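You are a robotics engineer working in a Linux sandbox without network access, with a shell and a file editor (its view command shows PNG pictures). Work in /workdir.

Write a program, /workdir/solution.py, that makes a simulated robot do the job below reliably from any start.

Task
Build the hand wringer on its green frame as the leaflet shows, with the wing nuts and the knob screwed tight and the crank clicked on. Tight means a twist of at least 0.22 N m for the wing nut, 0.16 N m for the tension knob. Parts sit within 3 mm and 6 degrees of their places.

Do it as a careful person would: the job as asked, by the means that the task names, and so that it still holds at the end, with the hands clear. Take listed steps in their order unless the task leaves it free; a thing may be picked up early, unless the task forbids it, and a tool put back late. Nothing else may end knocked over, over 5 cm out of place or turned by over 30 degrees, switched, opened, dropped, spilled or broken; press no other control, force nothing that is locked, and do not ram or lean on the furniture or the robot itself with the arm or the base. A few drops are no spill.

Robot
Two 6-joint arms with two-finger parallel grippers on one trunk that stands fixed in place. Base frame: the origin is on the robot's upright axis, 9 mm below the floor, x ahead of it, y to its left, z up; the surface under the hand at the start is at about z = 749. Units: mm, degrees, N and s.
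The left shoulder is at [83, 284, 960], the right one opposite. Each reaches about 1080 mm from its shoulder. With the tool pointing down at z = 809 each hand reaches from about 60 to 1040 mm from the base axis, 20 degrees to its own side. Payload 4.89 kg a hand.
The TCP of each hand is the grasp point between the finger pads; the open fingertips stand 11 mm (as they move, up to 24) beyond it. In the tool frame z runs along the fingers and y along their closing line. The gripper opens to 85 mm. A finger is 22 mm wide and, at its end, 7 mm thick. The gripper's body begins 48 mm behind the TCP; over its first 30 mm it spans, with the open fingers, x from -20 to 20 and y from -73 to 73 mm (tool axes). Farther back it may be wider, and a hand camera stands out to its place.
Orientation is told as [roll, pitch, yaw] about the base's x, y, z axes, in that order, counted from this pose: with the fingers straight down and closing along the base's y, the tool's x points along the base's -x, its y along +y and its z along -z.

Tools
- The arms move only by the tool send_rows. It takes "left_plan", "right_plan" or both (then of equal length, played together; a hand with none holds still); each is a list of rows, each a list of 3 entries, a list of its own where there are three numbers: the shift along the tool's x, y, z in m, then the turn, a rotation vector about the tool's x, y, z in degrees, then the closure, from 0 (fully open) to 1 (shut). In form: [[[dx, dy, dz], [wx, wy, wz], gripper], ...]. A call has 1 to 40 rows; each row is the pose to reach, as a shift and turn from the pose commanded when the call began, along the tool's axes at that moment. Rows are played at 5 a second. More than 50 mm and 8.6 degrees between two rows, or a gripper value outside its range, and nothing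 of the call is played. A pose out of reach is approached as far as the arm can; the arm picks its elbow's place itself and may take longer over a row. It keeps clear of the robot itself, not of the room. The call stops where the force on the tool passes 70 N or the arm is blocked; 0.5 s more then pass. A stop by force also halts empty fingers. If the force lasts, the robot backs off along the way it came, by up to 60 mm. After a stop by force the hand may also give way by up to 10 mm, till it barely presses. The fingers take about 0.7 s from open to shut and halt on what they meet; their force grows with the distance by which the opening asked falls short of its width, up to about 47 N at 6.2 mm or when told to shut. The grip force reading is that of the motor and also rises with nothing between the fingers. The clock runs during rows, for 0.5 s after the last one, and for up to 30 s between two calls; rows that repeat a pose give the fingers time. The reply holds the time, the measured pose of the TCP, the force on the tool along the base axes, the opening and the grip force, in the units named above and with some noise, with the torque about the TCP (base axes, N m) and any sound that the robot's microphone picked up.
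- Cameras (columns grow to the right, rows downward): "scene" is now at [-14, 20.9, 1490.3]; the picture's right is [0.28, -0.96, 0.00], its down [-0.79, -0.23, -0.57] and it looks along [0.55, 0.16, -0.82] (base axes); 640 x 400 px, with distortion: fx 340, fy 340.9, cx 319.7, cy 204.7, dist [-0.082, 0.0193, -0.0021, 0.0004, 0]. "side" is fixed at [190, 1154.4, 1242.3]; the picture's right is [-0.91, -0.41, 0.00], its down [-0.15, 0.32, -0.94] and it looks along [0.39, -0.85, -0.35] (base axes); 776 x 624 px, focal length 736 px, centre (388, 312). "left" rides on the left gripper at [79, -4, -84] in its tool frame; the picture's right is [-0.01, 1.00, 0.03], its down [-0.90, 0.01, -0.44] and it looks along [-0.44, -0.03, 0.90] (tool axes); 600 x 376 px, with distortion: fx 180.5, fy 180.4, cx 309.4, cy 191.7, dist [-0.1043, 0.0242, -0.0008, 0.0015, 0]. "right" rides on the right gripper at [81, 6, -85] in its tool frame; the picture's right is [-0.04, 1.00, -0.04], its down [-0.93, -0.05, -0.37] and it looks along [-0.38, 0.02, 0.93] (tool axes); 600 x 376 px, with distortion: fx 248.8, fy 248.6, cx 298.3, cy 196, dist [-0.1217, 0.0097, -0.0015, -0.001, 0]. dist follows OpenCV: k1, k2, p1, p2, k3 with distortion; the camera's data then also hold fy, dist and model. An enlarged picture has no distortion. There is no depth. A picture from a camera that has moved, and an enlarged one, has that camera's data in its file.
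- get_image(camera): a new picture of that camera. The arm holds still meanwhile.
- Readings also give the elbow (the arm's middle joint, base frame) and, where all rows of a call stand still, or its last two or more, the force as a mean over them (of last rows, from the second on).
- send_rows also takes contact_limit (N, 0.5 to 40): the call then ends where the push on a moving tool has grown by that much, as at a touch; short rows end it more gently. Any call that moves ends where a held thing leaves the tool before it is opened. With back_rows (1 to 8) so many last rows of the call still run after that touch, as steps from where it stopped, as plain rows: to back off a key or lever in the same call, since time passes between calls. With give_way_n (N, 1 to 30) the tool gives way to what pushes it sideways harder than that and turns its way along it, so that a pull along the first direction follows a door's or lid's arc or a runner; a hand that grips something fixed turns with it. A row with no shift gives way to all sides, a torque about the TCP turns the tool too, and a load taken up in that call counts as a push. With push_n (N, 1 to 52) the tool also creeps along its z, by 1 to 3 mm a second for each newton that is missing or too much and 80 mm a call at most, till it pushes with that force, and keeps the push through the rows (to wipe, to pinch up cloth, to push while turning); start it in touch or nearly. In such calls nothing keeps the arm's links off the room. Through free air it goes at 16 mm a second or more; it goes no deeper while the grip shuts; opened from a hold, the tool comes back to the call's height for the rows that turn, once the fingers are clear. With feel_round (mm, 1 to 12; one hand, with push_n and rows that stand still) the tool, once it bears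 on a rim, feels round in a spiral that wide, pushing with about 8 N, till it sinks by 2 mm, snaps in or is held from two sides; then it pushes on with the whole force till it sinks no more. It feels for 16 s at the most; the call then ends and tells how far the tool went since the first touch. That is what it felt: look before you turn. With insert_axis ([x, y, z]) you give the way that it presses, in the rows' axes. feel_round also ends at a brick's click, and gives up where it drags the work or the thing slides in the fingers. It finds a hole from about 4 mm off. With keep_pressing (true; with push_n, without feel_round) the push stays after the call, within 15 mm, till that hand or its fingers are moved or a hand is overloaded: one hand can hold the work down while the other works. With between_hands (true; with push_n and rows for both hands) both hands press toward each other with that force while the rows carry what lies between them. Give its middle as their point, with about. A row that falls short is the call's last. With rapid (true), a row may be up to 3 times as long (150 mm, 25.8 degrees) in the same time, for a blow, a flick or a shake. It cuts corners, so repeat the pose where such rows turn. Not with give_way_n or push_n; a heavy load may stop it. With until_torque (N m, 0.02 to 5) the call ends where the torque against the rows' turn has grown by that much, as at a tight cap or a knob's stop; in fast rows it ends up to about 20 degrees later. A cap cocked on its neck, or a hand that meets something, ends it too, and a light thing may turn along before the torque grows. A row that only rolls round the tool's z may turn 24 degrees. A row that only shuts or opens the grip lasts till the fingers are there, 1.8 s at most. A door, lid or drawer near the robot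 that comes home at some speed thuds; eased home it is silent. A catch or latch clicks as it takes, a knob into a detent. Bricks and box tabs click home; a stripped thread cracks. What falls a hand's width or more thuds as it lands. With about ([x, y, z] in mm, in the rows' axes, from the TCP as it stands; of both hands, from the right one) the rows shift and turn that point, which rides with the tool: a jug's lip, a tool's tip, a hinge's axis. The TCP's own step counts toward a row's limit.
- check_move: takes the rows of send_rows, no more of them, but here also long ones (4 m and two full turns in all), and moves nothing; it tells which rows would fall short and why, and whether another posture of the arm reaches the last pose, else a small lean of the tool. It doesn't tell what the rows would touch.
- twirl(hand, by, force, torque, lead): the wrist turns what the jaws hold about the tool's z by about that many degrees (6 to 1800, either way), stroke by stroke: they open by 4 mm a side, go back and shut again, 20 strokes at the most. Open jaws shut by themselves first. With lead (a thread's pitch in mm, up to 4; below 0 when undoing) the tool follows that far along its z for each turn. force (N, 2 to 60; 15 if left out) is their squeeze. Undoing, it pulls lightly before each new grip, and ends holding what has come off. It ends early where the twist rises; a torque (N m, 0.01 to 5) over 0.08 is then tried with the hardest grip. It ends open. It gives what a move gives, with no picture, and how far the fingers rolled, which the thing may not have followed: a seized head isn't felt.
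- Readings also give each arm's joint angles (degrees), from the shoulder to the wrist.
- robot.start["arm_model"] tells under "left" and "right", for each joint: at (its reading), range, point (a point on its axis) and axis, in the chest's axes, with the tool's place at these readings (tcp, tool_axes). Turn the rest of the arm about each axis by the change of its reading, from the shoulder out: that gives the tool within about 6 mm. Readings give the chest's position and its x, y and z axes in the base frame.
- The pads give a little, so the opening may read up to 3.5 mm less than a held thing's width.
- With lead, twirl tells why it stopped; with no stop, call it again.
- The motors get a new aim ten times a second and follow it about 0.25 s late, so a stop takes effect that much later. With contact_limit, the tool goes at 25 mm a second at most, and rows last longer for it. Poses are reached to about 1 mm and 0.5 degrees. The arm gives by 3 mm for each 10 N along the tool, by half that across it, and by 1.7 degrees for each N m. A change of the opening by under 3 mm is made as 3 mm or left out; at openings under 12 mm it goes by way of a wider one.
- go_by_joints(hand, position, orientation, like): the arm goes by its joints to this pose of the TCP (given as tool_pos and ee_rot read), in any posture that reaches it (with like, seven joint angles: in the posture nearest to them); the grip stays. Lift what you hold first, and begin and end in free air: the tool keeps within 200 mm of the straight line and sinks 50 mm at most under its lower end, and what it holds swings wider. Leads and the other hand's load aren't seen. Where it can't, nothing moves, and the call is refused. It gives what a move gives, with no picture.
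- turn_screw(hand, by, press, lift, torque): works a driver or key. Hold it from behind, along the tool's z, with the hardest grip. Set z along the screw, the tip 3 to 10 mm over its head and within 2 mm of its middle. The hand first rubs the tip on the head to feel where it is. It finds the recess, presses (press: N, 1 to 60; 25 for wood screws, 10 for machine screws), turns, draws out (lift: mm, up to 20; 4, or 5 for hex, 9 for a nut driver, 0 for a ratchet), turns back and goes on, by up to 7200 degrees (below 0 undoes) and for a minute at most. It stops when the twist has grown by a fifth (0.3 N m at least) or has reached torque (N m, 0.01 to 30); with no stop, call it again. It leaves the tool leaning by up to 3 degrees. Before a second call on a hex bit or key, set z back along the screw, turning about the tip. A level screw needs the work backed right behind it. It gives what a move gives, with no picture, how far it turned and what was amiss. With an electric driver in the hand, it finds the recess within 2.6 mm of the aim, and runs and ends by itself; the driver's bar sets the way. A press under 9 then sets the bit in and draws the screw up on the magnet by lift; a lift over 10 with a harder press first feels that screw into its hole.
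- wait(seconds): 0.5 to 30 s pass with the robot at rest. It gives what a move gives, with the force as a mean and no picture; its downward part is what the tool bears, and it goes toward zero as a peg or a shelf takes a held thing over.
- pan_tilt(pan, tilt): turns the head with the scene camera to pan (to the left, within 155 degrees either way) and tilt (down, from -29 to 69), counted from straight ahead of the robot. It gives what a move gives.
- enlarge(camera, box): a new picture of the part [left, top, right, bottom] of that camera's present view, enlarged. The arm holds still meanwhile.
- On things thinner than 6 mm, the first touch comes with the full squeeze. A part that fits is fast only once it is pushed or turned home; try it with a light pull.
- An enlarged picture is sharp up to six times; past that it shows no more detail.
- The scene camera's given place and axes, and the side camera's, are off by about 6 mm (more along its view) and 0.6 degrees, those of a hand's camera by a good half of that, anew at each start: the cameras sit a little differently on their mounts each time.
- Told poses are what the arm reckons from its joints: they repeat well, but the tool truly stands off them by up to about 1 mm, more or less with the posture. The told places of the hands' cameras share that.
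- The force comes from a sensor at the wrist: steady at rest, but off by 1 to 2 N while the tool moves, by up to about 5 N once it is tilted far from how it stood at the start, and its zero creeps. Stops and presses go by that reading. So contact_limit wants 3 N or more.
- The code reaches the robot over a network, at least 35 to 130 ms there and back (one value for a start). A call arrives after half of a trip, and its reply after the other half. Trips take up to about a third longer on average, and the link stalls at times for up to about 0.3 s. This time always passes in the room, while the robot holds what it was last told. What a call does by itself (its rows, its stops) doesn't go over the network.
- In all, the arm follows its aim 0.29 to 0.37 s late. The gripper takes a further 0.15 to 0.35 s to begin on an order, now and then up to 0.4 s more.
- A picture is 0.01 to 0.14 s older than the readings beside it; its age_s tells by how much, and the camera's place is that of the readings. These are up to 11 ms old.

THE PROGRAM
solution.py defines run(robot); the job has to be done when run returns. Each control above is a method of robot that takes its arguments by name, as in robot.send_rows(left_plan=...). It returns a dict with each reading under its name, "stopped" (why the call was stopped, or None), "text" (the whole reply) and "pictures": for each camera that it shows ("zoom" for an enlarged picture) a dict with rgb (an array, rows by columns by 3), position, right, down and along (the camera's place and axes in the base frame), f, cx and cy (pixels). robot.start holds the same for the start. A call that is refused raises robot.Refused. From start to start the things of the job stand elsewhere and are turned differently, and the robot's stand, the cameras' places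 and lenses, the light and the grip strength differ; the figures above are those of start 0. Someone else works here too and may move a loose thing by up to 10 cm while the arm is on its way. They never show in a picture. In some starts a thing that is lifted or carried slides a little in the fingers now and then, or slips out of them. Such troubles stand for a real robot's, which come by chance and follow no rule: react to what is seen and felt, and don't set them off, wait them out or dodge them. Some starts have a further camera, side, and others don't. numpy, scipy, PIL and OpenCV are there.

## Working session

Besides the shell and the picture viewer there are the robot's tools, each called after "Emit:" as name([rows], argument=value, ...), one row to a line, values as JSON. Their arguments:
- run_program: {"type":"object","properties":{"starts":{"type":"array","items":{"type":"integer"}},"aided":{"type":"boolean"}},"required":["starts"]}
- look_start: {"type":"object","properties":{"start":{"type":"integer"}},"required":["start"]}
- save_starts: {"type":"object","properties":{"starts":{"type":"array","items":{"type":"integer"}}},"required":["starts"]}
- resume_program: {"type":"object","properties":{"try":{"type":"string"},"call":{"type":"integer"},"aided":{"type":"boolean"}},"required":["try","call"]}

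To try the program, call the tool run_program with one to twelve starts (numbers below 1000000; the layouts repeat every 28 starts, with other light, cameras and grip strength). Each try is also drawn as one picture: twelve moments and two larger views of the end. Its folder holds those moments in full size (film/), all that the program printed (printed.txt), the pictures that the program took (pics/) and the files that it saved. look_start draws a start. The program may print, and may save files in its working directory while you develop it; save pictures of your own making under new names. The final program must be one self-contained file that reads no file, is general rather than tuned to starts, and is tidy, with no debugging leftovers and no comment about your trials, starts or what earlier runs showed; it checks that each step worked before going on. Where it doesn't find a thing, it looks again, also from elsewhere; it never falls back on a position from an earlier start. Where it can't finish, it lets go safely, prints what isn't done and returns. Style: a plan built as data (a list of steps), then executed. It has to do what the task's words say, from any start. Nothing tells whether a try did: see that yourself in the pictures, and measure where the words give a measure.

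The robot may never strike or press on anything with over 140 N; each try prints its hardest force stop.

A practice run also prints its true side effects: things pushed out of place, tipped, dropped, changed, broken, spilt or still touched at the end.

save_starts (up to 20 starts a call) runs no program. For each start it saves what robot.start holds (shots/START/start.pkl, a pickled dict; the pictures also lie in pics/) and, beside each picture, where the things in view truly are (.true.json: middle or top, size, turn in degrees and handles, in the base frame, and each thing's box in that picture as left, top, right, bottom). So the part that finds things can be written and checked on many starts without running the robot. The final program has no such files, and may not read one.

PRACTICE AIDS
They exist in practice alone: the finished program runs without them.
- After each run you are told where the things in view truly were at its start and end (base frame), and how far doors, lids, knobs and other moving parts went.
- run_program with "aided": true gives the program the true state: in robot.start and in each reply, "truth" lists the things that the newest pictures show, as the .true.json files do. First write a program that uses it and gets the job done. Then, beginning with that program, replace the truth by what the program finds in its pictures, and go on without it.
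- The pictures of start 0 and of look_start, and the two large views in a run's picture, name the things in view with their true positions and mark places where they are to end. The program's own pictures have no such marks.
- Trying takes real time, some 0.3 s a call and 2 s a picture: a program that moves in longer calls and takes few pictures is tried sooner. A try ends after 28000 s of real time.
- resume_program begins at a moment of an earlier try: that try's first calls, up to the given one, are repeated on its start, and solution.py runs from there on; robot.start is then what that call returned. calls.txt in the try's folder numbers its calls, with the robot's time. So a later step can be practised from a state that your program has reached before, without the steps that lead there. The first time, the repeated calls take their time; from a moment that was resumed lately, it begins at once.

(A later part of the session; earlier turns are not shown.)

```bash
cd /workdir/dev; cat p1_geom.py
```

```text
import functools
import math
from dataclasses import dataclass, field

import cv2
import numpy as np
from scipy.spatial import ConvexHull
from scipy.spatial.transform import Rotation


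# ---------------------------------------------------------------- poses (4 x 4 matrices, mm and degrees)

def shift(x=0.0, y=0.0, z=0.0):
    T = np.eye(4)
    T[:3, 3] = x, y, z
    return T


def turn(x=0.0, y=0.0, z=0.0):
    T = np.eye(4)
    T[:3, :3] = cv2.Rodrigues(np.radians(np.array([x, y, z], float)))[0]
    return T


def motion(six):
    """The pose that is shifted by the first three numbers and turned by the last three."""
    T = turn(*six[3:])
    T[:3, 3] = six[:3]
    return T


def six_of(T):
    return np.r_[T[:3, 3], Rotation.from_matrix(T[:3, :3]).as_rotvec(degrees=True)]


def inv(T):
    U = np.eye(4)
    U[:3, :3] = T[:3, :3].T
    U[:3, 3] = -T[:3, :3].T @ T[:3, 3]
    return U


def apply(T, points):
    return np.asarray(points, float) @ T[:3, :3].T + T[:3, 3]


def unit(v):
    v = np.asarray(v, float)
    return v / np.maximum(np.linalg.norm(v, axis=-1, keepdims=True), 1e-9)


def heading(v):
    return math.degrees(math.atan2(v[1], v[0]))


def wrap(angle, period=360.0):
    return (angle + period / 2) % period - period / 2


def apart(A, B):
    """Distance and angle between two poses."""
    d = six_of(inv(A) @ B)
    return np.linalg.norm(d[:3]), np.linalg.norm(d[3:])


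# ---------------------------------------------------------------- shapes made of convex solids

def box(xs, ys, zs):
    return np.array([(x, y, z) for x in xs for y in ys for z in zs], float)


def pm(half):
    return -half, half


def lathe(profile, at=(0, 0, 0), axis=2, sides=24):
    """A solid of revolution from (radius, height) pairs."""
    a = np.arange(sides) * 2 * np.pi / sides
    points = np.vstack([np.c_[r * np.cos(a), r * np.sin(a), np.full(sides, h)] for r, h in profile])
    return np.roll(points, axis + 1, axis=1) + at


def mirrored(solids, *axes):
    for axis in axes:
        solids = list(solids) + [s * np.where(np.arange(3) == axis, -1, 1) for s in solids]
    return solids


class Shape:
    """A union of convex solids, with the rims of its holes, and points strewn along its edges."""

    def __init__(self, solids, rims=(), step=2.0):
        self.solids = solids
        self.corners = np.vstack(list(solids) + [ring for ring, _ in rims])
        planes, edges, first = [], [], 0
        for k, solid in enumerate(solids):
            hull = ConvexHull(solid)
            planes.append(np.unique(hull.equations.round(5), axis=0))
            for i, (triangle, others) in enumerate(zip(hull.simplices, hull.neighbors)):
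                for opposite, j in enumerate(others):
                    n1, n2 = hull.equations[i, :3], hull.equations[j, :3]
                    if i < j and n1 @ n2 < 0.9995:
                        edges.append((*(np.delete(triangle, opposite) + first), k, *n1, *n2))
            first += len(solid)
        for ring, normal in rims:
            edges += [(first + i, first + (i + 1) % len(ring), -1, *normal, *normal) for i in range(len(ring))]
            first += len(ring)
        self.planes = np.vstack(planes)
        self.starts = np.cumsum([0] + [len(p) for p in planes[:-1]])
        self._strew(np.array(edges), step)
        self.low, self.high = self.corners.min(0), self.corners.max(0)
        self.centre = (self.low + self.high) / 2
        self.radius = np.linalg.norm(self.corners - self.centre, axis=1).max()
        skin = np.vstack([self.corners, self.points])
        self.skin = skin[np.unique(np.round(skin / 4), axis=0, return_index=True)[1]]

    def _strew(self, edges, step):
        ends = edges[:, :2].astype(int)
        length = np.linalg.norm(self.corners[ends[:, 1]] - self.corners[ends[:, 0]], axis=1)
        count = np.maximum(1, np.round(length / step)).astype(int)
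        which = np.repeat(np.arange(len(edges)), count)
        part = np.concatenate([(np.arange(n) + 0.5) / n for n in count])
        a, b = self.corners[ends[which, 0]], self.corners[ends[which, 1]]
        points, n1, n2 = a + (b - a) * part[:, None], edges[which, 3:6], edges[which, 6:9]
        rim = edges[which, 2] < 0
        off1 = self.depth(points + 0.1 * unit(n1 - n2) + 0.02 * n1) > 0
        off2 = self.depth(points + 0.1 * unit(n2 - n1) + 0.02 * n2) > 0
        ahead = self.depth(points + 0.1 * unit(n1 + n2)) > 0
        keep = rim | ~(off1 | off2) | ((off1 != off2) & ahead)
        self.points, self.along = points[keep], unit(b - a)[keep]
        self.n1, self.n2 = n1[keep], n2[keep]
        self.sharp = (rim | ((n1 * n2).sum(1) < 0.87))[keep]
        self.weight = (length / count / step)[which][keep]
        self.ends, self.part = ends[which][keep], part[keep]

    def depth(self, points):
        """How deep each point lies inside the shape (negative outside)."""
        height = points @ self.planes[:, :3].T + self.planes[:, 3]
        return -np.maximum.reduceat(height, self.starts, axis=1).min(1)

    def hides(self, eye, points, slack=0.5):
        """Whether the shape lies between the eye and each point."""
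        ray = (points - eye).astype(np.float32)
        rate = ray @ self.planes[:, :3].T.astype(np.float32)
        rate[np.abs(rate) < 1e-6] = 1e-6
        at = -(self.planes[:, :3] @ eye + self.planes[:, 3] + 0.05).astype(np.float32) / rate
        enter = np.maximum.reduceat(np.where(rate < 0, at, 0), self.starts, axis=1)
        leave = np.minimum.reduceat(np.where(rate > 0, at, 1), self.starts, axis=1)
        return ((leave - enter) * np.linalg.norm(ray, axis=1)[:, None] > slack * 0.1).any(1)

    def edges_seen(self, eye, most=None):
        """Indices of the edge points that show from the eye, and which of them are on an outline."""
        to_eye = eye - self.points
        f1, f2 = (self.n1 * to_eye).sum(1) > 0, (self.n2 * to_eye).sum(1) > 0
        index = np.flatnonzero((f1 != f2) | (self.sharp & f1))
        if most and len(index) > most:
            index = index[np.linspace(0, len(index) - 1, most).astype(int)]
        index = index[~self.hides(eye, self.points[index])]
        return index, (f1 != f2)[index]


def distance(shape, pose, other, other_pose, limit):
    """About how far two shapes are apart, up to the limit; negative where they overlap."""
    T = inv(other_pose) @ pose
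    if np.linalg.norm(apply(T, shape.centre) - other.centre) < shape.radius + other.radius + limit:
        for a, b, U in ((shape, other, T), (other, shape, inv(T))):
            points = apply(U, a.skin)
            points = points[((points > b.low - limit) & (points < b.high + limit)).all(1)]
            if len(points):
                limit = min(limit, -b.depth(points).max())
    return limit


# ---------------------------------------------------------------- pictures

class Picture:
    """A picture with its camera. A hand's picture keeps the tool's pose, so the camera's mount can be corrected."""

    def __init__(self, data, pose=None, tool=None):
        self.rgb = data["rgb"]
        self.height, self.width = self.rgb.shape[:2]
        self.f = np.array([data["f"], data.get("fy", data["f"])], float)
        self.centre = np.array([data["cx"], data["cy"]], float)
        self.dist = None if data.get("dist") is None else np.array(data["dist"], float)
        self.pose = camera_pose(data) if pose is None else pose
        self.tool = tool
        self.smooth = cv2.GaussianBlur(np.sqrt(self.rgb.astype(np.float32) + 6) * 16, (0, 0), 0.8)

    def pixels(self, points):
        """Pixels of points that are given in the camera's axes."""
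        xy = points[:, :2] / np.maximum(points[:, 2:], 1.0)
        if self.dist is not None:
            k1, k2, p1, p2, _ = self.dist
            x, y = xy.T
            r2 = np.minimum(x * x + y * y, 0.9 / (3 * abs(k1)) if k2 < 0.45 * k1 * k1 else 9)
            xy = xy * (1 + k1 * r2 + k2 * r2 * r2)[:, None] + np.c_[2 * p1 * x * y + p2 * (r2 + 2 * x * x),
                                                                    2 * p2 * x * y + p1 * (r2 + 2 * y * y)]
        return xy * self.f + self.centre

    def project(self, points):
        return self.pixels(apply(inv(self.pose), np.atleast_2d(points)))

    def inside(self, uv, margin=0):
        return (uv >= margin).all(-1) & (uv <= np.array([self.width, self.height]) - 1 - margin).all(-1)

    def rays(self, uv):
        xy = (np.atleast_2d(uv) - self.centre) / self.f
        if self.dist is not None:
            xy = cv2.undistortPointsIter(xy[:, None].astype(float), np.eye(3), self.dist, None, None,
                                         (cv2.TERM_CRITERIA_COUNT, 30, 0))[:, 0]
        return unit(np.c_[xy, np.ones(len(xy))] @ self.pose[:3, :3].T)

    def on_level(self, uv, z):
        """Where the rays of these pixels meet the level z."""
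        rays = self.rays(uv)
        return self.pose[:3, 3] + rays * (z - self.pose[2, 3]) / np.minimum(rays[:, 2:], -0.05)

    def scale(self, point):
        """Pixels to the millimetre at a point."""
        return self.f[0] / max((point - self.pose[:3, 3]) @ self.pose[:3, 2], 30.0)


def camera_pose(data):
    T = shift(*data["position"])
    T[:3, :3] = Rotation.from_matrix(np.c_[data["right"], data["down"], data["along"]]).as_matrix()
    return T


def sample(image, uv):
    uv = uv.astype(np.float32)
    flat = uv.reshape(len(uv), -1, 2)
    values = cv2.remap(image, flat[..., 0], flat[..., 1], cv2.INTER_LINEAR, borderMode=cv2.BORDER_REPLICATE)
    return values.reshape(uv.shape[:-1] + image.shape[2:])


# ---------------------------------------------------------------- fitting a shape to the edges in pictures

def shown_edges(picture, shape, in_camera, screens=(), most=700):
    """The edge points that show when the shape has this pose in the camera's axes: indices, pixels, normals,
    and which are on an outline. Screens are other shapes, with their poses in the base frame, that may hide it."""
    index, outline = shape.edges_seen(inv(in_camera)[:3, 3], most)
    points = apply(in_camera, shape.points[index])
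    uv = picture.pixels(points)
    along = picture.pixels(points + 0.2 * shape.along[index] @ in_camera[:3, :3].T) - uv
    keep = picture.inside(uv, 3) & (points[:, 2] > 20)
    keep &= np.linalg.norm(along, axis=1) * points[:, 2] > 0.05 * picture.f[0]
    for screen, pose in screens:
        if keep.any():
            T = inv(pose) @ picture.pose
            keep[keep] = ~screen.hides(T[:3, 3], apply(T, points[keep]))
    return index[keep], uv[keep], unit(along[keep])[:, ::-1] * [1, -1], outline[keep]


def edge_offsets(picture, uv, normal, reach, choices=3):
    """The strongest edges across each point within reach pixels: their offsets and strengths."""
    steps = np.arange(-math.ceil(reach) - 2, math.ceil(reach) + 3)
    line = uv[:, None] + normal[:, None] * steps[:, None]
    side = (normal[:, ::-1] * [1, -1])[:, None]
    profile = sum(sample(picture.smooth, line + k * side) for k in (-2, -1, 0, 1, 2)) / 5
    slope = np.linalg.norm(profile[:, 2:] - profile[:, :-2], axis=2) / 2
    before, here, after = slope[:, :-2], slope[:, 1:-1], slope[:, 2:]
    peak = np.where((here > before) & (here >= after), here, 0)
    offset = steps[2:-2] + 0.5 * (before - after) / np.minimum(before - 2 * here + after, -1e-6)
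    best = np.argsort(-peak, axis=1)[:, :choices]
    return np.take_along_axis(offset, best, 1), np.take_along_axis(peak, best, 1)


def fit_edges(views, shape, place, spread, reaches, screens=()):
    """Finds the numbers x for which the shape, at place(x, picture) in each camera's axes, lies on the pictures'
    edges. spread tells how far each number may be from zero; reaches (mm) are the search widths, round by round.
    Returns x, its standard errors and the share of the outline that has an edge under it."""
    x, spread = np.zeros(len(spread)), np.asarray(spread, float)
    errors, support = spread.copy(), 0.0
    for reach in reaches:
        matches = []
        for picture in views:
            T = place(x, picture)
            index, uv, normal, outline = shown_edges(picture, shape, T, screens)
            if len(index) >= 5:
                scale = picture.f[0] / np.median(apply(T, shape.points[index])[:, 2])
                width = max(reach * scale, 2.0)
                offset, strength = edge_offsets(picture, uv, normal, width)
                found = (uv * normal).sum(1)[:, None] + offset
                trust = np.clip((strength - 1.0) / np.where(outline, 9.0, 6.0)[:, None], 0, 1)
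                matches.append((picture, index, normal, outline, found, trust, width))
        if not matches:
            return x, spread, 0.0
        for narrowing in (0.7, 0.5, 0.35, 0.3):
            lhs, rhs, held, shown = np.diag(1 / spread ** 2), -x / spread ** 2, 0.0, 1e-9
            for picture, index, normal, outline, found, trust, width in matches:
                def across(y):
                    return (picture.pixels(apply(place(y, picture), shape.points[index])) * normal).sum(1)
                now = across(x)
                slope = np.stack([(across(x + 0.01 * e) - now) / 0.01 for e in np.eye(len(x))], 1)
                miss = found - now[:, None]
                vote = trust * np.exp(-0.5 * (miss / max(width * narrowing, 0.7)) ** 2)
                pick = vote.argmax(1)[:, None]
                miss, vote = np.take_along_axis(miss, pick, 1)[:, 0], np.take_along_axis(vote, pick, 1)[:, 0]
                weight = vote * shape.weight[index] * 0.5
                lhs += slope.T @ (slope * weight[:, None])
                rhs += slope.T @ (miss * weight)
                held += (shape.weight[index] * outline * np.minimum(1, 3 * vote) * (np.abs(miss) < max(1.5, width / 2))).sum()
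                shown += (shape.weight[index] * outline).sum()
            x = x + np.linalg.solve(lhs, rhs)
        errors, support = np.sqrt(np.diag(np.linalg.inv(lhs))), held / shown
    return x, errors, support


def refine(views, shape, pose, spread, reaches=(4, 2, 1, 0.6), screens=(), axes=None):
    """The shape's pose fitted to the pictures, and the fit's support. The six spreads count about the shape's
    middle, along the given axes (those of the base if none are given)."""
    pivot = shift(*apply(pose, shape.centre))
    if axes is not None:
        pivot[:3, :3] = axes[:3, :3]
    rest = inv(pivot) @ pose
    x, _, support = fit_edges(views, shape, lambda x, p: inv(p.pose) @ pivot @ motion(x) @ rest,
                              spread, reaches, screens)
    return pivot @ motion(x) @ rest, support
```

```bash
cd /workdir/dev; cat p2_parts.py
```

```text
# ---------------------------------------------------------------- the gripper

X, Y, Z = np.eye(3)
FULL_GAP = 85.0


def fingertip(gap):
    """How far the fingertips stand beyond the TCP at this opening."""
    return math.sqrt(57.5 ** 2 - (37 - (FULL_GAP - gap) / 2) ** 2) - 33


def slab(half, outline):
    return np.array([(x, y, z) for y, z in outline for x in pm(half)], float)


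@functools.lru_cache(None)
def gripper(gap):
    """The gripper with its camera, in the tool's axes, at an opening of whole millimetres."""
    y, t = gap / 2, fingertip(gap)
    swing = math.asin(37 / 57.5) - math.asin((37 - (FULL_GAP - gap) / 2) / 57.5)
    ky = 30.6 + 31.5 * math.cos(swing) + 3.75 * math.sin(swing)
    kz = -83.5 + 31.5 * math.sin(swing) - 3.75 * math.cos(swing)
    finger = [box(pm(11), (y, y + 7), (t - 37.5, t)),
              slab(7.5, [(y + 7, t - 4), (y + 12.5, t - 6), (y + 13, t - 38), (y + 7, t - 38)]),
              slab(13.5, [(y + 7, t - 42), (y + 28, t - 44), (y + 31, t - 49), (ky + 6, kz), (ky, kz - 6), (ky - 6, kz)]),
              slab(19.5, [(y + 2, t - 43), (y + 8, t - 38), (y + 14, t - 44), (19, -82), (8, -77)]),
              slab(7, [(25, -90), (ky, kz - 6), (ky, kz + 6), (25, -78)])]
    body = [np.vstack([box(pm(17), pm(24), (-60,)), lathe([(39, -100), (39, -145)], sides=12)]),
            lathe([(41, -145), (41, -200)], sides=12), box((-55, -30), pm(25), (-130, -85)),
            apply(shift(86, 0, -94) @ turn(y=-25), box(pm(19), pm(21), pm(17))), box((35, 80), pm(8), (-130, -98))]
    return Shape(mirrored(finger, 1) + body, step=5.0)


@dataclass(eq=False)
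class Grasp:
    pose: np.ndarray      # of the tool, in the part's axes
    width: float
    play: float = 7.0     # how far each finger stands off before it shuts

    @property
    def opening(self):
        return min(FULL_GAP, self.width + 2 * self.play)


def grasps(tip, closing, width, approach=-Z, play=7.0):
    """The two grasps, half a turn apart, whose fingertips end at tip."""
    z, y = unit(approach), unit(closing)
    T = shift(*(np.array(tip) - z * fingertip(width)))
    T[:3, :3] = np.c_[np.cross(y, z), y, z]
    return [Grasp(T, width, play), Grasp(T @ turn(z=180), width, play)]


# ---------------------------------------------------------------- the wringer
# The frame's axes: x across it, y along the rollers toward the gears, z up from the table under its middle.

POST_Y, POST_TOP, SLOT_FLOOR, STUD_TOP = 105.0, 198.0, 58.0, 226.3
GREY_AXIS, WHITE_AXIS, BRIDGE_TOP, BOSS_TOP, BAR_TOP = 82.0, 128.0, 210.0, 218.0, 192.0
STUDS = ((-26.0, POST_Y), (26.0, -POST_Y))


def rim(radius, at, axis=2, side=1):
    return lathe([(radius, 0)], at, axis, 16), side * np.eye(3)[axis]


def peg(radius, bottom, top, x=0.0, y=0.0, chamfer=1.2):
    return lathe([(radius, bottom), (radius, top - chamfer), (radius - chamfer, top)], (x, y, 0), sides=16)


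def frame_shape():
    post = np.vstack([box((10.5, 36), (100, 110), (SLOT_FLOOR, POST_TOP - 5)), box((13.5, 36), (101.5, 108.5), (POST_TOP,))])
    solids = mirrored([post, box((30.2, 83.8), (73.2, 99.8), (73, 80)), peg(3.5, 80, 91.3, 60, 82)], 0, 1)
    solids += mirrored([box(pm(36), (100, 110), (8, SLOT_FLOOR)), box(pm(19.8), (88, 91), (8, 12))], 1)
    solids += mirrored([box((28, 31), pm(59.8), (8, 12)), box((32.8, 36.6), (110, 149), (50, 60)),
                        box((24, 32.8), (110, 117), (50, 59))], 0)
    solids += [box(pm(44.6), (-121.8, 150.5), (0, 8)), box(pm(36.6), (110, 149), (8, 50)),
               box(pm(36.6), (149, 152.3), (50, 60.5))]
    for x, y in STUDS:
        solids += [peg(4, POST_TOP, STUD_TOP, x, y, 1.0), peg(3.85, POST_TOP, 208.3, -x, y)]
    return Shape(solids, step=3.0)


def bearing_solids():
    horn = np.vstack([box((10.3, 18), (5.7, 11.7), (14,)), box((11.8, 18), (7.1, 11.7), (23,))])
    return [box(pm(10), pm(5.7), (0, 14))] + mirrored([box(pm(18), (5.7, 11.7), (0, 14))], 1) + mirrored([horn], 0, 1)


def roller_solids():
    return [lathe([(21, -91.5), (23, -89.5), (23, 89.5), (21, 91.5)], axis=1, sides=32),
            lathe([(9.9, -120.5), (9.9, 120.5)], axis=1), lathe([(25.8, 120.5), (25.8, 132.5)], axis=1)]


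def pan_solids():
    corner = np.array([(x, y, z) for x, y in ((25.6, 81), (24.3, 84.3), (21, 85.6), (21, 84), (24, 81)) for z in (0, 22)])
    return ([box(pm(24), pm(84), (0, 1.5))] + mirrored([box((24, 25.6), pm(81), (0, 22))], 0)
            + mirrored([box(pm(21), (84, 85.6), (0, 22))], 1) + mirrored([corner], 0, 1))


def nut_solids():
    outline = ((6, 1.8), (11.5, 1.8), (19.8, 12), (19.8, 21.3), (12.8, 21.3), (6, 10))
    return [lathe([(9, 0), (9, 11)])] + mirrored([np.array([(x, y, z) for x, z in outline for y in pm(1.8)])], 0)


@dataclass(eq=False)
class Kind:
    name: str
    shape: Shape
    count: int
    faces: list                                   # turns from its own axes to the ways in which it can lie
    holds: list                                   # grasps with which it is fitted
    turns: list = field(default_factory=list)     # further grasps, to move it or to turn it over on the table
    twins: tuple = (0, 180)                       # turns about its z that leave it the same
    raised: float = 0.0                           # how far it lies above the table

    def __post_init__(self):
        rests = []
        for face in self.faces:
            x, y, _ = apply(face, self.shape.centre)
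            rests.append(shift(-x, -y, self.raised - apply(face, self.shape.corners)[:, 2].min()) @ face)
        self.faces = rests


UPRIGHT = np.eye(4)
FRAME = Kind("frame", frame_shape(), 1, [UPRIGHT], [], twins=(0,))
PAN = Kind("drip pan", Shape(pan_solids()), 1, [UPRIGHT],
           [g for y in (-22, 22) for g in grasps((0, y, 9), X, 52, play=6)])
PALE = Kind("pale bearing block", Shape(bearing_solids(), step=1.0), 2, [UPRIGHT], grasps((0, 0, 4), Y, 23.4))
DARK = Kind("dark bearing block",
            Shape([s * [1, 1, -1] + [0, 0, 23] for s in bearing_solids()] + [peg(5.2, 23, 34, chamfer=2)], step=1.0),
            2, [UPRIGHT], grasps((0, 0, 12), Y, 23.4))
SPRING = Kind("coil spring", Shape([lathe([(9.3, 0.5), (9.3, 27)])], [rim(6.8, (0, 0, 27))], step=1.0), 2, [UPRIGHT],
              grasps((0, 0, 12), Y, 18.4), twins=tuple(range(0, 360, 30)))
GREY = Kind("grey roller", Shape(roller_solids() + [lathe([(6.3, -139), (6.3, -120.5)], axis=1)]), 1, [UPRIGHT],
            grasps((0, 20, -11), X, 46, play=6), twins=(0,), raised=4.9)
WHITE = Kind("white roller", Shape(roller_solids()), 1, [UPRIGHT], GREY.holds, twins=(0,), raised=4.9)
BAR = Kind("pressure bar", Shape([box(pm(15), pm(98.4), (0, 12))] + mirrored([box(pm(9.7), (98.4, 115.2), (0, 12))], 1)),
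           1, [UPRIGHT], grasps((0, 0, 2.5), X, 30))
GUARD = Kind("gear guard", Shape([box(pm(31.9), (12.4, 14.9), (0, 107.7)), box(pm(29.4), (-14.9, 12.4), (105.2, 107.7))]
                                 + mirrored([box((29.4, 31.9), (-14.9, 12.4), (0, 107.7))], 0)),
             1, [UPRIGHT], grasps((0, 3, 90), X, 64, play=6), twins=(0,))
BRIDGE = Kind("top bridge", Shape([box(pm(13.9), pm(93.6), (0, 12)), lathe([(13, 12), (13, 20)])]
                                  + mirrored([box(pm(35.9), (93.6, 116.4), (0, 12))], 1),
                                  [rim(4.75, (x, y, 12)) for x in pm(26) for y in pm(POST_Y)] + [rim(6.6, (0, 0, 20))]),
              1, [UPRIGHT], grasps((0, 0, 2.5), X, 28))
NUT = Kind("wing nut", Shape(nut_solids(), [rim(3.9, (0, 0, 0), side=-1), rim(3.9, (0, 0, 11))], step=1.0), 2,
           [turn(x=90), UPRIGHT], grasps((0, 0, 9), X, 39.8))
KNOB = Kind("tension knob", Shape([lathe([(3.9, 0), (4.8, 1), (4.8, 44.6)], sides=16),
                                   np.vstack([lathe([(20, 49), (20, 60.5)], sides=6), lathe([(10.6, 44.6)], sides=6)])], step=1.0),
            1, [turn(x=90), turn(x=90) @ turn(z=30)], grasps((0, 0, 46), Y, 35), twins=tuple(range(0, 360, 60)))
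BOARD = Kind("feed board", Shape([box(pm(26), pm(97), (0, 12))], [rim(4.25, (0, y, 12)) for y in pm(82)]), 2, [UPRIGHT],
             grasps((0, 0, 2.5), X, 52))
CRANK = Kind("crank", Shape([lathe([(12.8, -23.5), (12.8, 0)], axis=1), box((0, 65.5), (-21.8, -12.2), pm(4.8)),
                             lathe([(8.8, -21.8), (13, -32), (13, -76), (9, -82)], (58, 0, 0), axis=1)],
                            [(box(pm(5.85), (0,), pm(5.85))[[0, 1, 3, 2]], Y)], step=1.5),
             1, [UPRIGHT], grasps((28, -17, -9), Y, 9.8), twins=(0,))
STAND = Kind("wooden stand", Shape([box(pm(26), pm(26), (0, 3.3)), box(pm(20), pm(20), (3.3, 24))]), 1,
             [UPRIGHT, turn(x=180)], [], twins=(0, 90, 180, 270))
LOOSE = (PAN, PALE, DARK, SPRING, GREY, WHITE, BAR, GUARD, BRIDGE, NUT, KNOB, BOARD, CRANK, STAND)
```

```bash
cd /workdir/dev; cat p3_robot.py p5_world.py
```

```text
# ---------------------------------------------------------------- the arms and cameras

class Trouble(Exception):
    """Something did not go as it should; the step looks again and retries."""


DOWN = turn(y=180)


def upright_tool(x, y, z, yaw=0.0):
    return shift(x, y, z) @ turn(z=yaw) @ DOWN


def between(A, B, length=40.0, angle=7.5):
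    """Poses in even steps from A (left out) to B."""
    d = six_of(inv(A) @ B)
    n = max(1, math.ceil(np.linalg.norm(d[:3]) / length), math.ceil(np.linalg.norm(d[3:]) / angle))
    return [A @ motion(d * k / n) for k in range(1, n + 1)]


def enlarged(robot, camera, view, points, margin):
    """An enlarged picture of the part of the view that holds the points."""
    near = np.atleast_2d(points)
    near = near[(near - view.pose[:3, 3]) @ view.pose[:3, 2] > 25]
    size = np.array([view.width, view.height], float)
    uv = np.clip(view.project(near), 0, size) if len(near) else np.array([[0, 0], size])
    pad = margin * view.scale(near.mean(0)) if len(near) else 0
    half = size / 2 * np.clip(((np.ptp(uv, axis=0) + 2 * pad) / size).max(), 1 / 6, 1)
    if half[0] > 0.42 * size[0]:
        return robot.get_image(camera=camera)["pictures"][camera]
    middle = np.clip((uv.min(0) + uv.max(0)) / 2, half, size - half)
    return robot.enlarge(camera=camera, box=[int(v) for v in np.r_[middle - half, middle + half]])["pictures"]["zoom"]


class Arm:
    def __init__(self, robot, name):
        self.robot, self.name = robot, name
        self.side = 1 if name == "left" else -1
        model = robot.start["arm_model"][name]
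        point, axis = np.array(model["point"]) + robot.start["chest position"], np.array(model["axis"])
        across, wrist = axis[1], point[6] + axis[6] * ((point[5] - point[6]) @ axis[6])
        self.shoulder = np.r_[point[0, :2], point[1, 2]]
        self.upper, self.fore, self.knuckle = (np.linalg.norm(np.cross(b - a, across)) for a, b in
                                               ((point[1], point[3]), (point[3], point[4]), (point[4], wrist)))
        self.offset = (wrist - point[0]) @ across
        self.hand = np.linalg.norm(np.array(model["tcp"]) + robot.start["chest position"] - wrist)
        self.closure, self.load = 0.0, None
        self.read(robot.start)
        self.view = Picture(robot.start["pictures"][name])
        self.told_mount = inv(self.pose) @ self.view.pose
        self.mount = self.told_mount.copy()

    def read(self, reply):
        self.pose = shift(*reply[self.name + "_tool_pos"])
        self.pose[:3, :3] = Rotation.from_euler("xyz", reply[self.name + "_ee_rot"], degrees=True).as_matrix() @ DOWN[:3, :3]
        self.gap = reply[self.name + "_finger_gap"]
        self.force = np.array(reply[self.name + "_contact_force"])
        self.torque = np.array(reply[self.name + "_wrist_torque"])
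        self.reply = reply
        return reply

    def posture(self, tool):
        """For a pose of the tool: the arm's heading, the wrist's spin and points along the arm's last links,
        or None where the arm cannot take it with ease."""
        z = tool[:3, 2]
        wrist = tool[:3, 3] - self.hand * z
        span = wrist - self.shoulder
        if math.hypot(*span[:2]) < abs(self.offset) + 60 or (wrist[0] < 230 and abs(wrist[1]) < 300):
            return None
        course = math.atan2(span[1], span[0]) - math.asin(self.offset / math.hypot(*span[:2]))
        ahead = np.array([math.cos(course), math.sin(course), 0])
        across = np.array([-ahead[1], ahead[0], 0])
        if abs(z @ across) > 0.93:
            return None
        link = unit(np.cross(z, across))
        knuckle = wrist - self.knuckle * link
        r, h = (knuckle - self.shoulder) @ ahead, knuckle[2] - self.shoulder[2]
        cosine = (r * r + h * h - self.upper ** 2 - self.fore ** 2) / (2 * self.upper * self.fore)
        if not -0.88 < cosine < 0.975:
            return None
        bend = math.acos(cosine)
        lean = math.atan2(r, h) - math.atan2(self.fore * math.sin(bend), self.upper + self.fore * cosine)
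        pitch = math.degrees(lean + bend + math.atan2(link[2], link @ ahead))
        spin = math.degrees(math.atan2(-np.cross(link, tool[:3, 0]) @ -z, -link @ tool[:3, 0]))
        if not -55 < pitch < 262 or abs(spin) > 171:
            return None
        elbow = self.shoulder + self.upper * (math.sin(lean) * ahead + math.cos(lean) * Z)
        forearm = knuckle - self.offset * across
        outward = -np.sign(self.offset) * across
        links = ((wrist + 45 * z, wrist - 20 * z), (wrist, knuckle - 20 * link), (knuckle, forearm + 25 * outward), (forearm, elbow))
        return math.degrees(course), spin, np.vstack([np.linspace(a, b, 2 + int(np.linalg.norm(a - b) / 35)) for a, b in links])

    def follow(self, poses, closure=None, settle=0, **options):
        """Plays the poses, as rows; returns why the arm stopped early, or None."""
        if closure is not None:
            self.closure = float(np.clip(closure, 0, 1))
        poses = list(poses) + [poses[-1]] * settle
        while poses:
            back, rows = inv(self.pose), []
            for pose in poses[:40]:
                d = six_of(back @ pose)
                if np.linalg.norm(d[3:]) > 165:
                    break
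                rows.append([(d[:3] / 1000).tolist(), d[3:].tolist(), self.closure])
            stopped = self.read(self.robot.send_rows(**{self.name + "_plan": rows}, **options))["stopped"]
            if stopped:
                return stopped
            poses = poses[len(rows):]
            if poses:
                poses = between(self.pose, poses[0], 48, 8.4) + poses[1:]
        return None

    def move(self, goal, length=40.0, angle=7.5, **options):
        return self.follow(between(self.pose, goal, length, angle), **options)

    def settle_at(self, goal):
        """Goes to a nearby pose in free air, exactly."""
        for _ in range(3):
            stopped = self.move(goal, 20, 4, settle=1)
            off, angle = apart(self.pose, goal)
            if stopped or (off < 0.25 and angle < 0.2):
                return stopped
        return None

    def feel_to(self, goal, limit=6.0, length=3.0):
        """Goes straight to the pose, slowly, unless the tool meets something on the way."""
        return self.move(goal, length, 1.5, contact_limit=limit)

    def set_gap(self, gap):
        self.follow([self.pose], closure=(FULL_GAP - gap) / FULL_GAP)

    def look(self, points, margin=12.0):
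        self.view.pose = self.pose @ self.mount
        data = enlarged(self.robot, self.name, self.view, points, margin)
        tool = camera_pose(data) @ inv(self.told_mount)
        return Picture(data, tool @ self.mount, tool)

    def screen(self, picture):
        return gripper(round(min(max(self.gap, 0), FULL_GAP))), picture.tool


# ---------------------------------------------------------------- what stands where, and the ways between

@dataclass(eq=False)
class Thing:
    kind: Kind
    pose: np.ndarray
    state: str = "loose"      # or "held", "fitted", "fixed"

    @property
    def corners(self):
        return apply(self.pose, self.kind.shape.corners)

    @property
    def centre(self):
        return apply(self.pose, self.kind.shape.centre)


@dataclass
class Load:
    thing: Thing
    grasp: Grasp
    pose: np.ndarray          # of the thing, in the tool's axes


def lifted(pose, height):
    return shift(z=height) @ pose


def backed(tool, length):
    return tool @ shift(z=-length)


def lean_and_yaw(tool):
    """The tool's orientation as a lean from straight down, after a turn about the upright."""
    axis = np.cross(-Z, tool[:3, 2])
    lean = unit(axis) * math.degrees(math.atan2(np.linalg.norm(axis), -tool[2, 2]))
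    return lean, heading(-(turn(*-lean) @ tool)[:3, 0])


class World:
    LINK_RADIUS = 47.0

    def __init__(self, robot):
        self.robot = robot
        self.arms = [Arm(robot, "left"), Arm(robot, "right")]
        self.things = []
        self.frame = None

    @property
    def table(self):
        return self.frame.pose[2, 3]

    def screens(self, picture, arm=None, but=None):
        """What may hide a thing in this picture."""
        near = [(t.kind.shape, t.pose) for t in self.things if t is not but and t.state != "held"]
        return near + ([arm.screen(picture)] if arm else [])

    def clearance(self, arm, tool, gap, load=None, skip=(), limit=25.0, floor=True):
        """How far the hand, its arm and its load keep from everything, up to the limit; None if out of reach."""
        posture = arm.posture(tool)
        if posture is None:
            return None
        links = posture[2]
        bodies = [(gripper(round(gap)), tool)] + ([(load.thing.kind.shape, tool @ load.pose)] if load else [])
        if floor:
            limit = min(limit, min(apply(T, s.corners)[:, 2].min() for s, T in bodies) - self.table)
        limit = min(limit, links[:, 2].min() - self.LINK_RADIUS - self.table)
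        for thing in self.things:
            if thing.state != "held" and thing not in skip and not (load and thing is load.thing):
                for shape, pose in bodies:
                    limit = distance(shape, pose, thing.kind.shape, thing.pose, limit)
                near = links[np.linalg.norm(links - thing.centre, axis=1) < thing.kind.shape.radius + 80]
                if len(near):
                    skin = apply(thing.pose, thing.kind.shape.skin[::3])
                    limit = min(limit, np.linalg.norm(near[:, None] - skin, axis=2).min() - self.LINK_RADIUS,
                                -thing.kind.shape.depth(apply(inv(thing.pose), near)).max() + 25)
        return limit

    def is_clear(self, arm, tools, gap, margin, **more):
        for tool in tools:
            room = self.clearance(arm, tool, gap, limit=margin, **more)
            if room is None or room < margin:
                return False
        return True

    def sweep(self, arm, A, B, height):
        """Up from A to the height, across to over B and down; the wrist keeps away from its stop."""
        (lean_a, yaw_a), (lean_b, yaw_b) = lean_and_yaw(A), lean_and_yaw(B)
        ends = [arm.posture(T) for T in (A, B)]
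        yaw_a, yaw_b = (yaw if end is None else end[0] + end[1] + wrap(yaw - end[0] - end[1])
                        for yaw, end in zip((yaw_a, yaw_b), ends))
        a, b = np.r_[A[:2, 3], height, lean_a, yaw_a], np.r_[B[:2, 3], height, lean_b, yaw_b]
        n = max(1, math.ceil(np.linalg.norm((b - a)[:3]) / 40),
                math.ceil((np.linalg.norm(lean_b - lean_a) + abs(yaw_b - yaw_a)) / 8))
        across = [shift(*v[:3]) @ turn(*v[3:6]) @ turn(z=v[6]) @ DOWN for v in np.linspace(a, b, n + 1)]
        rise = between(A, across[0]) if height > A[2, 3] + 0.5 else []
        sink = between(across[-1], B) if height > B[2, 3] + 0.5 else []
        return rise, across[1:], sink

    def route(self, arm, A, B, gap, load=None, detour=True):
        """A low, clear way for the tool from A to B, or None."""
        if arm.posture(B) is None:
            return None
        room = [self.clearance(arm, T, gap, load) for T in (A, B)]
        room = [-99 if r is None else min(r - 1.5, 12) for r in room]
        low = max(A[2, 3], B[2, 3])
        for height in np.arange(low, max(low + 1, self.table + 480), 30):
            rise, across, sink = self.sweep(arm, A, B, height)
            margin = min(18, max(room)) if len(across) > 2 else min(room)
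            halves = [T for a, b in zip(across[:-1], across[1:]) for T in between(a, b, 21, 4.2)] + across[:1]
            spins = [p[1] for p in map(arm.posture, across) if p]
            if (np.abs(np.diff(spins)) < 60).all() and self.is_clear(arm, halves, gap, margin, load=load) \
                    and (room[0] == -99 or self.is_clear(arm, rise, gap, room[0], load=load)) \
                    and self.is_clear(arm, sink, gap, room[1], load=load):
                return rise + across + sink
        for reach, aside in ((470, 250), (400, 60), (560, 480)) if detour else ():
            via = upright_tool(reach, arm.side * aside, self.table + 350)
            first = self.route(arm, A, via, gap, load, False)
            second = first and self.route(arm, via, B, gap, load, False)
            if second:
                return first + second
        return None

    def park_pose(self, arm):
        return upright_tool(330, arm.side * 740, self.table + 380, arm.side * 45)

    def go(self, arm, goal, gap=None, slow=False):
        """Takes the tool to the goal, with the other arm out of the way."""
        other = self.arms[1 - self.arms.index(arm)]
        if goal is not None and apart(other.pose, self.park_pose(other))[0] > 20:
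            self.go(other, None)
        goal = self.park_pose(arm) if goal is None else goal
        way = self.route(arm, arm.pose, goal, max(arm.gap, gap or 0, 0), arm.load)
        if way is None:
            raise Trouble("no clear way for the %s arm" % arm.name)
        if slow:
            way = [T for a, b in zip([arm.pose] + way, way) for T in between(a, b, 25, 5)]
        stopped = arm.follow(way, None if gap is None else (FULL_GAP - gap) / FULL_GAP)
        if stopped or apart(arm.pose, goal)[0] > 12:
            raise Trouble("the %s arm did not get there: %s" % (arm.name, stopped))

    def viewpoints(self, arm, target, length, leans=(0, 18, 36), margin=25):
        """The tool's poses from which its camera, at that length, has the target well clear of the fingers."""
        aim = arm.mount[:3, 3] + length * np.array([-0.26, 0, 0.966])
        ahead = heading(target - arm.shoulder)
        found = []
        for yaw in sorted(range(-150, 151, 30), key=abs):
            for lean in leans:
                tool = shift(*target) @ turn(z=ahead + yaw) @ turn(y=-lean) @ DOWN @ shift(*-aim)
                if self.is_clear(arm, [tool], FULL_GAP, margin):
                    found.append(tool)
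        return found

    def calibrate(self):
        """Finds the frame exactly, and how each hand's camera truly sits, from views of the frame all round."""
        views = []
        for arm in self.arms:
            choice, tools = self.viewpoints(arm, self.frame.centre, 390), []
            while choice and len(tools) < 4:
                def spread(T):
                    turns = np.array([U[:3, :3] for U in tools + [T]])
                    d = turns - turns.mean(0)
                    return np.linalg.det(np.einsum("kij,kil->jl", d, d) + 0.01 * np.eye(3))
                tools.append(choice.pop(int(np.argmax([round(spread(T), 9) for T in choice]))))
            for tool in sorted(tools, key=lambda T: arm.side * arm.posture(T)[1]):
                try:
                    self.go(arm, tool, FULL_GAP)
                except Trouble:
                    continue
                arm.follow([arm.pose])
                picture = arm.look(self.frame.corners)
                pose, support = refine([picture], FRAME.shape, self.frame.pose, (8, 8, 8, 0.3, 0.3, 2),
                                       (10, 7, 4, 2, 1), [arm.screen(picture)])
                say("frame view", arm.name, support, six_of(pose))
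                if support > 0.45:
                    self.frame.pose = upright(pose)
                    views.append((picture, arm))
        if len(views) < 3:
            raise Trouble("the frame does not show well enough")
        hand = {id(picture): self.arms.index(arm) for picture, arm in views}
        start = self.frame.pose

        def frame_pose(x):
            return start @ motion(np.r_[x[:3], 0, 0, x[3]])

        def mount(x, k):
            return self.arms[k].told_mount @ motion(x[4 + 6 * k:10 + 6 * k])
        x, errors, support = fit_edges(
            [picture for picture, _ in views], FRAME.shape,
            lambda x, p: inv(p.tool @ mount(x, hand[id(p)])) @ frame_pose(x),
            [8, 8, 8, 2] + [3, 3, 3, 0.4, 0.4, 0.4] * 2, (7, 5, 3, 2, 1.2, 0.8))
        self.frame.pose = frame_pose(x)
        for k, arm in enumerate(self.arms):
            arm.mount = mount(x, k)
        say("calibrated", x, errors, support, six_of(self.frame.pose))


def upright(pose):
    return shift(*pose[:3, 3]) @ turn(z=heading(pose[:3, 0]))
```

```bash
cd /workdir/dev; cat x_dev.py x_exp1.py
```

```text
# ---- dev helpers
import pickle, os, time
from PIL import Image
np.set_printoptions(precision=2, suppress=True, linewidth=200)
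def say(*a):
    print(*[round(float(v),2) if isinstance(v,(float,np.floating)) else v for v in a], flush=True)
def draw(p, items, scale=1, rot=True):
    im=cv2.resize(p.rgb,None,fx=scale,fy=scale,interpolation=cv2.INTER_CUBIC).copy()
    for shape,T in items:
        idx,uv,n,o=shown_edges(p,shape,inv(p.pose)@T,most=1500)
        for q,oo in zip(uv,o):
            q=(q+0.5)*scale-0.5
            cv2.circle(im,(int(q[0]*16),int(q[1]*16)),10,(255,0,255) if oo else (0,255,255),-1,cv2.LINE_AA,4)
    return np.ascontiguousarray(im[::-1,::-1] if rot else im)
_n=[0]
def dbg(name,p,items=()):
    _n[0]+=1
    Image.fromarray(draw(p,items,rot=p.tool is not None)).save(f'd{_n[0]:03d}_{name.replace(" ","_")}.png')
def save_state(w,name):
    st=dict(things=[(t.kind.name,t.pose,t.state) for t in w.things],arms=[(a.mount,a.told_mount,a.closure,None if a.load is None else (w.things.index(a.load.thing),a.load.grasp.pose,a.load.grasp.width,a.load.pose),dict(rgb=a.view.rgb,f=a.view.f[0],fy=a.view.f[1],cx=a.view.centre[0],cy=a.view.centre[1],dist=a.view.dist)) for a in w.arms],n=w.robot._n)
    pickle.dump(st,open(f'state_{name}.pkl','wb')); say('STATE',name,'call',w.robot._n)
def load_state(robot,path,start,cls=None):
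    st=pickle.load(open(path,'rb'))
    class Fake:
        def __getattr__(s,k): return getattr(robot,k)
    f=Fake(); f.start=pickle.load(open(f'/workdir/shots/{start}/start.pkl','rb'))
    w=(cls or World)(f); w.robot=robot
    K={k.name:k for k in globals().values() if isinstance(k,Kind)}
    w.things=[Thing(K[n],p,s) for n,p,s in st['things']]; w.frame=[t for t in w.things if t.kind is FRAME][0]
    rep=robot.wait(seconds=0.5)
    for a,(m,tm,c,l,v) in zip(w.arms,st['arms']):
        a.robot=robot; a.mount,a.told_mount,a.closure=m,tm,c; a.read(rep)
        a.view=Picture(v,np.eye(4))
        if l: a.load=Load(w.things[l[0]],Grasp(l[1],l[2]),l[3])
    return w
def side(w,pts,name,cam='side',margin=20,items=()):
    v=Picture(w.robot.get_image(camera=cam)['pictures'][cam]) if not hasattr(w,'_v'+cam) else getattr(w,'_v'+cam)
    setattr(w,'_v'+cam,v)
    dbg(name,Picture(enlarged(w.robot,cam,v,pts,margin)),items)

FLAT=(5,5,0.3,0.05,0.05,8)
def pick(w,arm,thing,g):
    sh=thing.kind.shape
    back=90 if sh.radius<70 else 170
    w.go(arm,backed(thing.pose@g.pose,back),g.opening); arm.follow([arm.pose])
    p=arm.look(thing.corners)
    old=thing.pose
    thing.pose,su=refine([p],sh,thing.pose,FLAT,(4,3,2,1,.6),w.screens(p,arm,thing))
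    say('pick',thing.kind.name,arm.name,'support',su,six_of(inv(old)@thing.pose)); dbg('pick '+thing.kind.name,p,[(sh,thing.pose)])
    T=thing.pose@g.pose
    arm.settle_at(backed(T,35)); st=arm.feel_to(T,8,5)
    say(' at grasp',st,six_of(inv(T)@arm.pose),arm.force)
    arm.set_gap(0); say(' gap',arm.gap,g.width,arm.reply[arm.name+'_finger_force'],arm.force)
    arm.load=Load(thing,g,inv(g.pose)); thing.state='held'
    arm.move(lifted(arm.pose,50),20); say(' lifted',arm.gap,arm.force,arm.torque)
def inhand(w,arm,name,seat=None):
    L=arm.load; sh=L.thing.kind.shape
    pts=apply(arm.pose@L.pose,sh.corners)
    if seat is not None: pts=np.vstack([pts,seat])
    p=arm.look(pts,15)
    pose,su=refine([p],sh,p.tool@L.pose,(3,.5,3,.5,3,.5),(3,2,1,.6),[arm.screen(p)],axes=p.tool)
    L.pose=inv(p.tool)@pose
    fr,su2=refine([p],FRAME.shape,w.frame.pose,(1,1,1,.05,.05,.1),(2,1,.6),w.screens(p,arm,w.frame)+[(sh,pose)])
    say(' inhand',su,six_of(L.pose@L.grasp.pose),'frame',su2,six_of(inv(w.frame.pose)@fr)); dbg(name,p,[(sh,pose),(FRAME.shape,fr)])
    return fr
def fit(w,kind,seat,entry,feat):
    best=None
    for arm in w.arms:
        for thing in [t for t in w.things if t.kind is kind and t.state=='loose']:
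            for g in kind.holds:
              for tt in (kind.twins if kind is SPRING else (0,)):
                P=thing.pose@turn(z=tt); T=P@g.pose
                c=w.clearance(arm,T,g.opening,skip=[thing],floor=False,limit=10)
                if c is None or c<2 or not w.is_clear(arm,[backed(T,k) for k in (30,60,90,130,170)],g.opening,2,skip=[thing]): continue
                for tw in kind.twins if kind is not SPRING else (0,180):
                    S=w.frame.pose@seat@turn(z=tw); low=None
                    for h in np.arange(entry+40,-.1,-2):
                        if not w.is_clear(arm,[lifted(S,h)@g.pose],g.width+8,1.5,skip=[thing]): break
                        low=h
                    if low is None or low>entry-10: continue
                    cost=low*3-c+abs(arm.posture(T)[1])/30+abs(arm.posture(lifted(S,low)@g.pose)[1])/20+(arm.side<0)*2
                    if best is None or cost<best[0]: best=(cost,arm,thing,g,tw,low,P)
    if best is None: say('NO WAY',kind.name); return
    _,arm,thing,g,tw,low,thing.pose=best; say('==',kind.name,arm.name,'release at',low)
    pick(w,arm,thing,g)
    seat=seat@turn(z=tw)
    w.go(arm,lifted(w.frame.pose@seat,entry+12)@inv(arm.load.pose)); arm.follow([arm.pose])
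    fr=inhand(w,arm,'hover '+kind.name,apply(w.frame.pose,feat))
    at=lambda h:lifted(fr@seat,h)@inv(arm.load.pose)
    arm.settle_at(at(entry+5)); say(' hover',six_of(inv(at(entry+5))@arm.pose),arm.force)
    for h,l in ((entry-10,2),(low+4,4),(low-(1.5 if low==0 else 0),1.5)):
        if h>arm.pose[2,3]-at(0)[2,3]: continue
        st=arm.feel_to(at(h),6,l); say(' down',h,st,six_of(inv(at(0))@arm.pose),arm.force,arm.torque)
        if st: break
    arm.set_gap(g.width+8); say(' open',arm.gap,arm.reply['text'].split('head pan')[-1][20:])
    thing.pose=w.frame.pose@seat; thing.state='fitted'; arm.load=None
    arm.move(lifted(arm.pose,entry+30-low),25)
    p=arm.look(thing.corners)
    pose,su=refine([p],kind.shape,thing.pose,(2,2,3,2,2,2),(3,2,1,.6),w.screens(p,arm,thing))
    say(' seated',su,six_of(inv(thing.pose)@pose)); dbg('seated '+kind.name,p,[(kind.shape,pose)])
def run(robot):
    w=World(robot)
    w.frame=Thing(FRAME,shift(623,215,747)@turn(z=-6),'fixed'); w.things=[w.frame]
    K={k.name:k for k in LOOSE}
    import json
    for t in json.load(open('/workdir/shots/0/pics/000_scene.true.json'))['things']:
        k=K[t['name']]; x,y,z=t['centre']
        yaw=t['yaw']+(0 if k in (GREY,WHITE,NUT) else 90)
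        w.things.append(Thing(k,shift(x,y,749.4)@turn(z=yaw)@k.faces[0]))
    w.things.append(Thing(CRANK,shift(480.5,11.1,762.4)@turn(z=-4.2)))
    w.things.append(Thing(KNOB,motion(np.array([317,-16.8,768.9,12.8,89.1,.8]))))
    w.things.append(Thing(STAND,shift(374,-174,749.4)@turn(z=-13.4)))
    w.calibrate(); save_state(w,'cal')
    tops=lambda y:box(pm(36),(y-5,y+5),(190,215))
    both=np.vstack([tops(105),tops(-105)])
    fit(w,PAN,shift(z=8),12,box(pm(30),pm(90),(8,)))
    for y in (105,-105): fit(w,PALE,shift(0,y,58),140,tops(y))
    save_state(w,'pale')
    fit(w,GREY,shift(z=82),128,both); fit(w,WHITE,shift(z=128),82,both)
    save_state(w,'rollers')
    for y in (105,-105): fit(w,DARK,shift(0,y,129),70,tops(y))
    for y in (105,-105): fit(w,SPRING,shift(0,y,152),46,tops(y))
    save_state(w,'springs')
    fit(w,BAR,shift(z=180),20,both); fit(w,GUARD,shift(0,132.8,50),106,tops(130)); fit(w,BRIDGE,shift(z=198),30,both)
    save_state(w,'bridge')
```

View /workdir/start0/pics/000_scene.png

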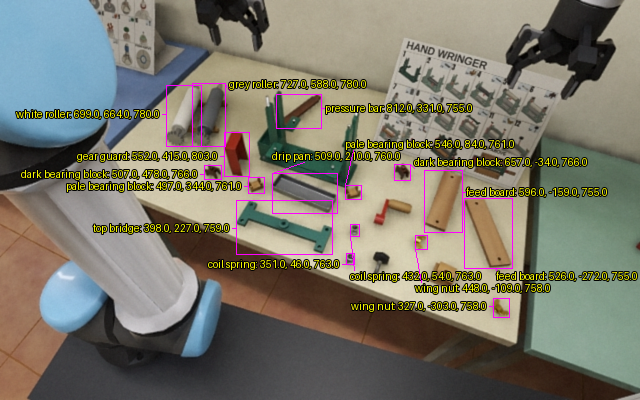

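View /workdir/start0/pics/000_side.png

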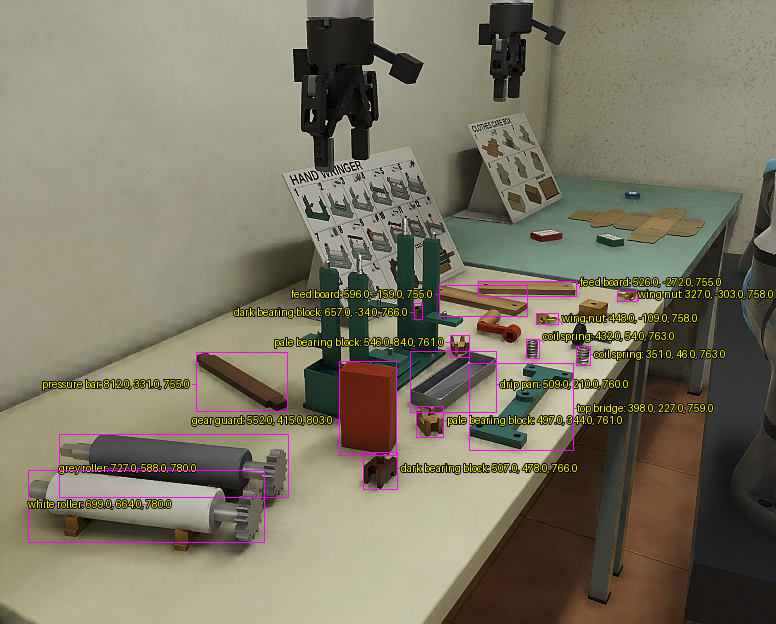

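```bash
cd /workdir; ls runs/008_start0 runs/008_start0/pics; cat runs/008_start0/printed.txt | tail -30; cat runs/008_start0/calls.txt | head -50
```

```text
runs/008_start0:
calls.txt
film
film.png
pics
printed.txt
solution.py

runs/008_start0/pics:
000_left.json
000_left.png
000_right.json
000_right.png
000_scene.json
000_scene.png
000_side.json
000_side.png
006_zoom.json
006_zoom.png
010_zoom.json
010_zoom.png
013_zoom.json
013_zoom.png
017_zoom.json
017_zoom.png
023_zoom.json
023_zoom.png
027_zoom.json
027_zoom.png
030_zoom.json
030_zoom.png
frame view left 0.0 [623. 215. 747.   0.   0.  -6.]
frame view left 0.0 [623. 215. 747.   0.   0.  -6.]
frame view left 0.0 [623. 215. 747.   0.   0.  -6.]
frame view left 0.0 [623. 215. 747.   0.   0.  -6.]
frame view right 0.0 [623. 215. 747.   0.   0.  -6.]
frame view right 0.0 [623. 215. 747.   0.   0.  -6.]
frame view right 0.0 [623. 215. 747.   0.   0.  -6.]
Traceback (most recent call last):
  File "solution.py", line 933, in run
    w.calibrate(); save_state(w,'cal')
    ~~~~~~~~~~~^^
  File "solution.py", line 799, in calibrate
    raise Trouble("the frame does not show well enough")
<run_path>.Trouble: the frame does not show well enough
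1 4.0 s send_rows
2 9.5 s send_rows
3 10.4 s send_rows
4 11.3 s send_rows
5 11.4 s enlarge
6 16.7 s send_rows
7 17.6 s send_rows
8 17.6 s enlarge
9 20.6 s send_rows
10 21.5 s send_rows
11 21.5 s enlarge
12 26.9 s send_rows
13 27.8 s send_rows
14 27.8 s enlarge
15 32.0 s send_rows
16 37.9 s send_rows
17 38.8 s send_rows
18 38.8 s enlarge
19 42.4 s send_rows
20 43.3 s send_rows
21 43.3 s enlarge
22 46.0 s send_rows
23 47.0 s send_rows
24 47.0 s enlarge
25 48.3 s send_rows
```

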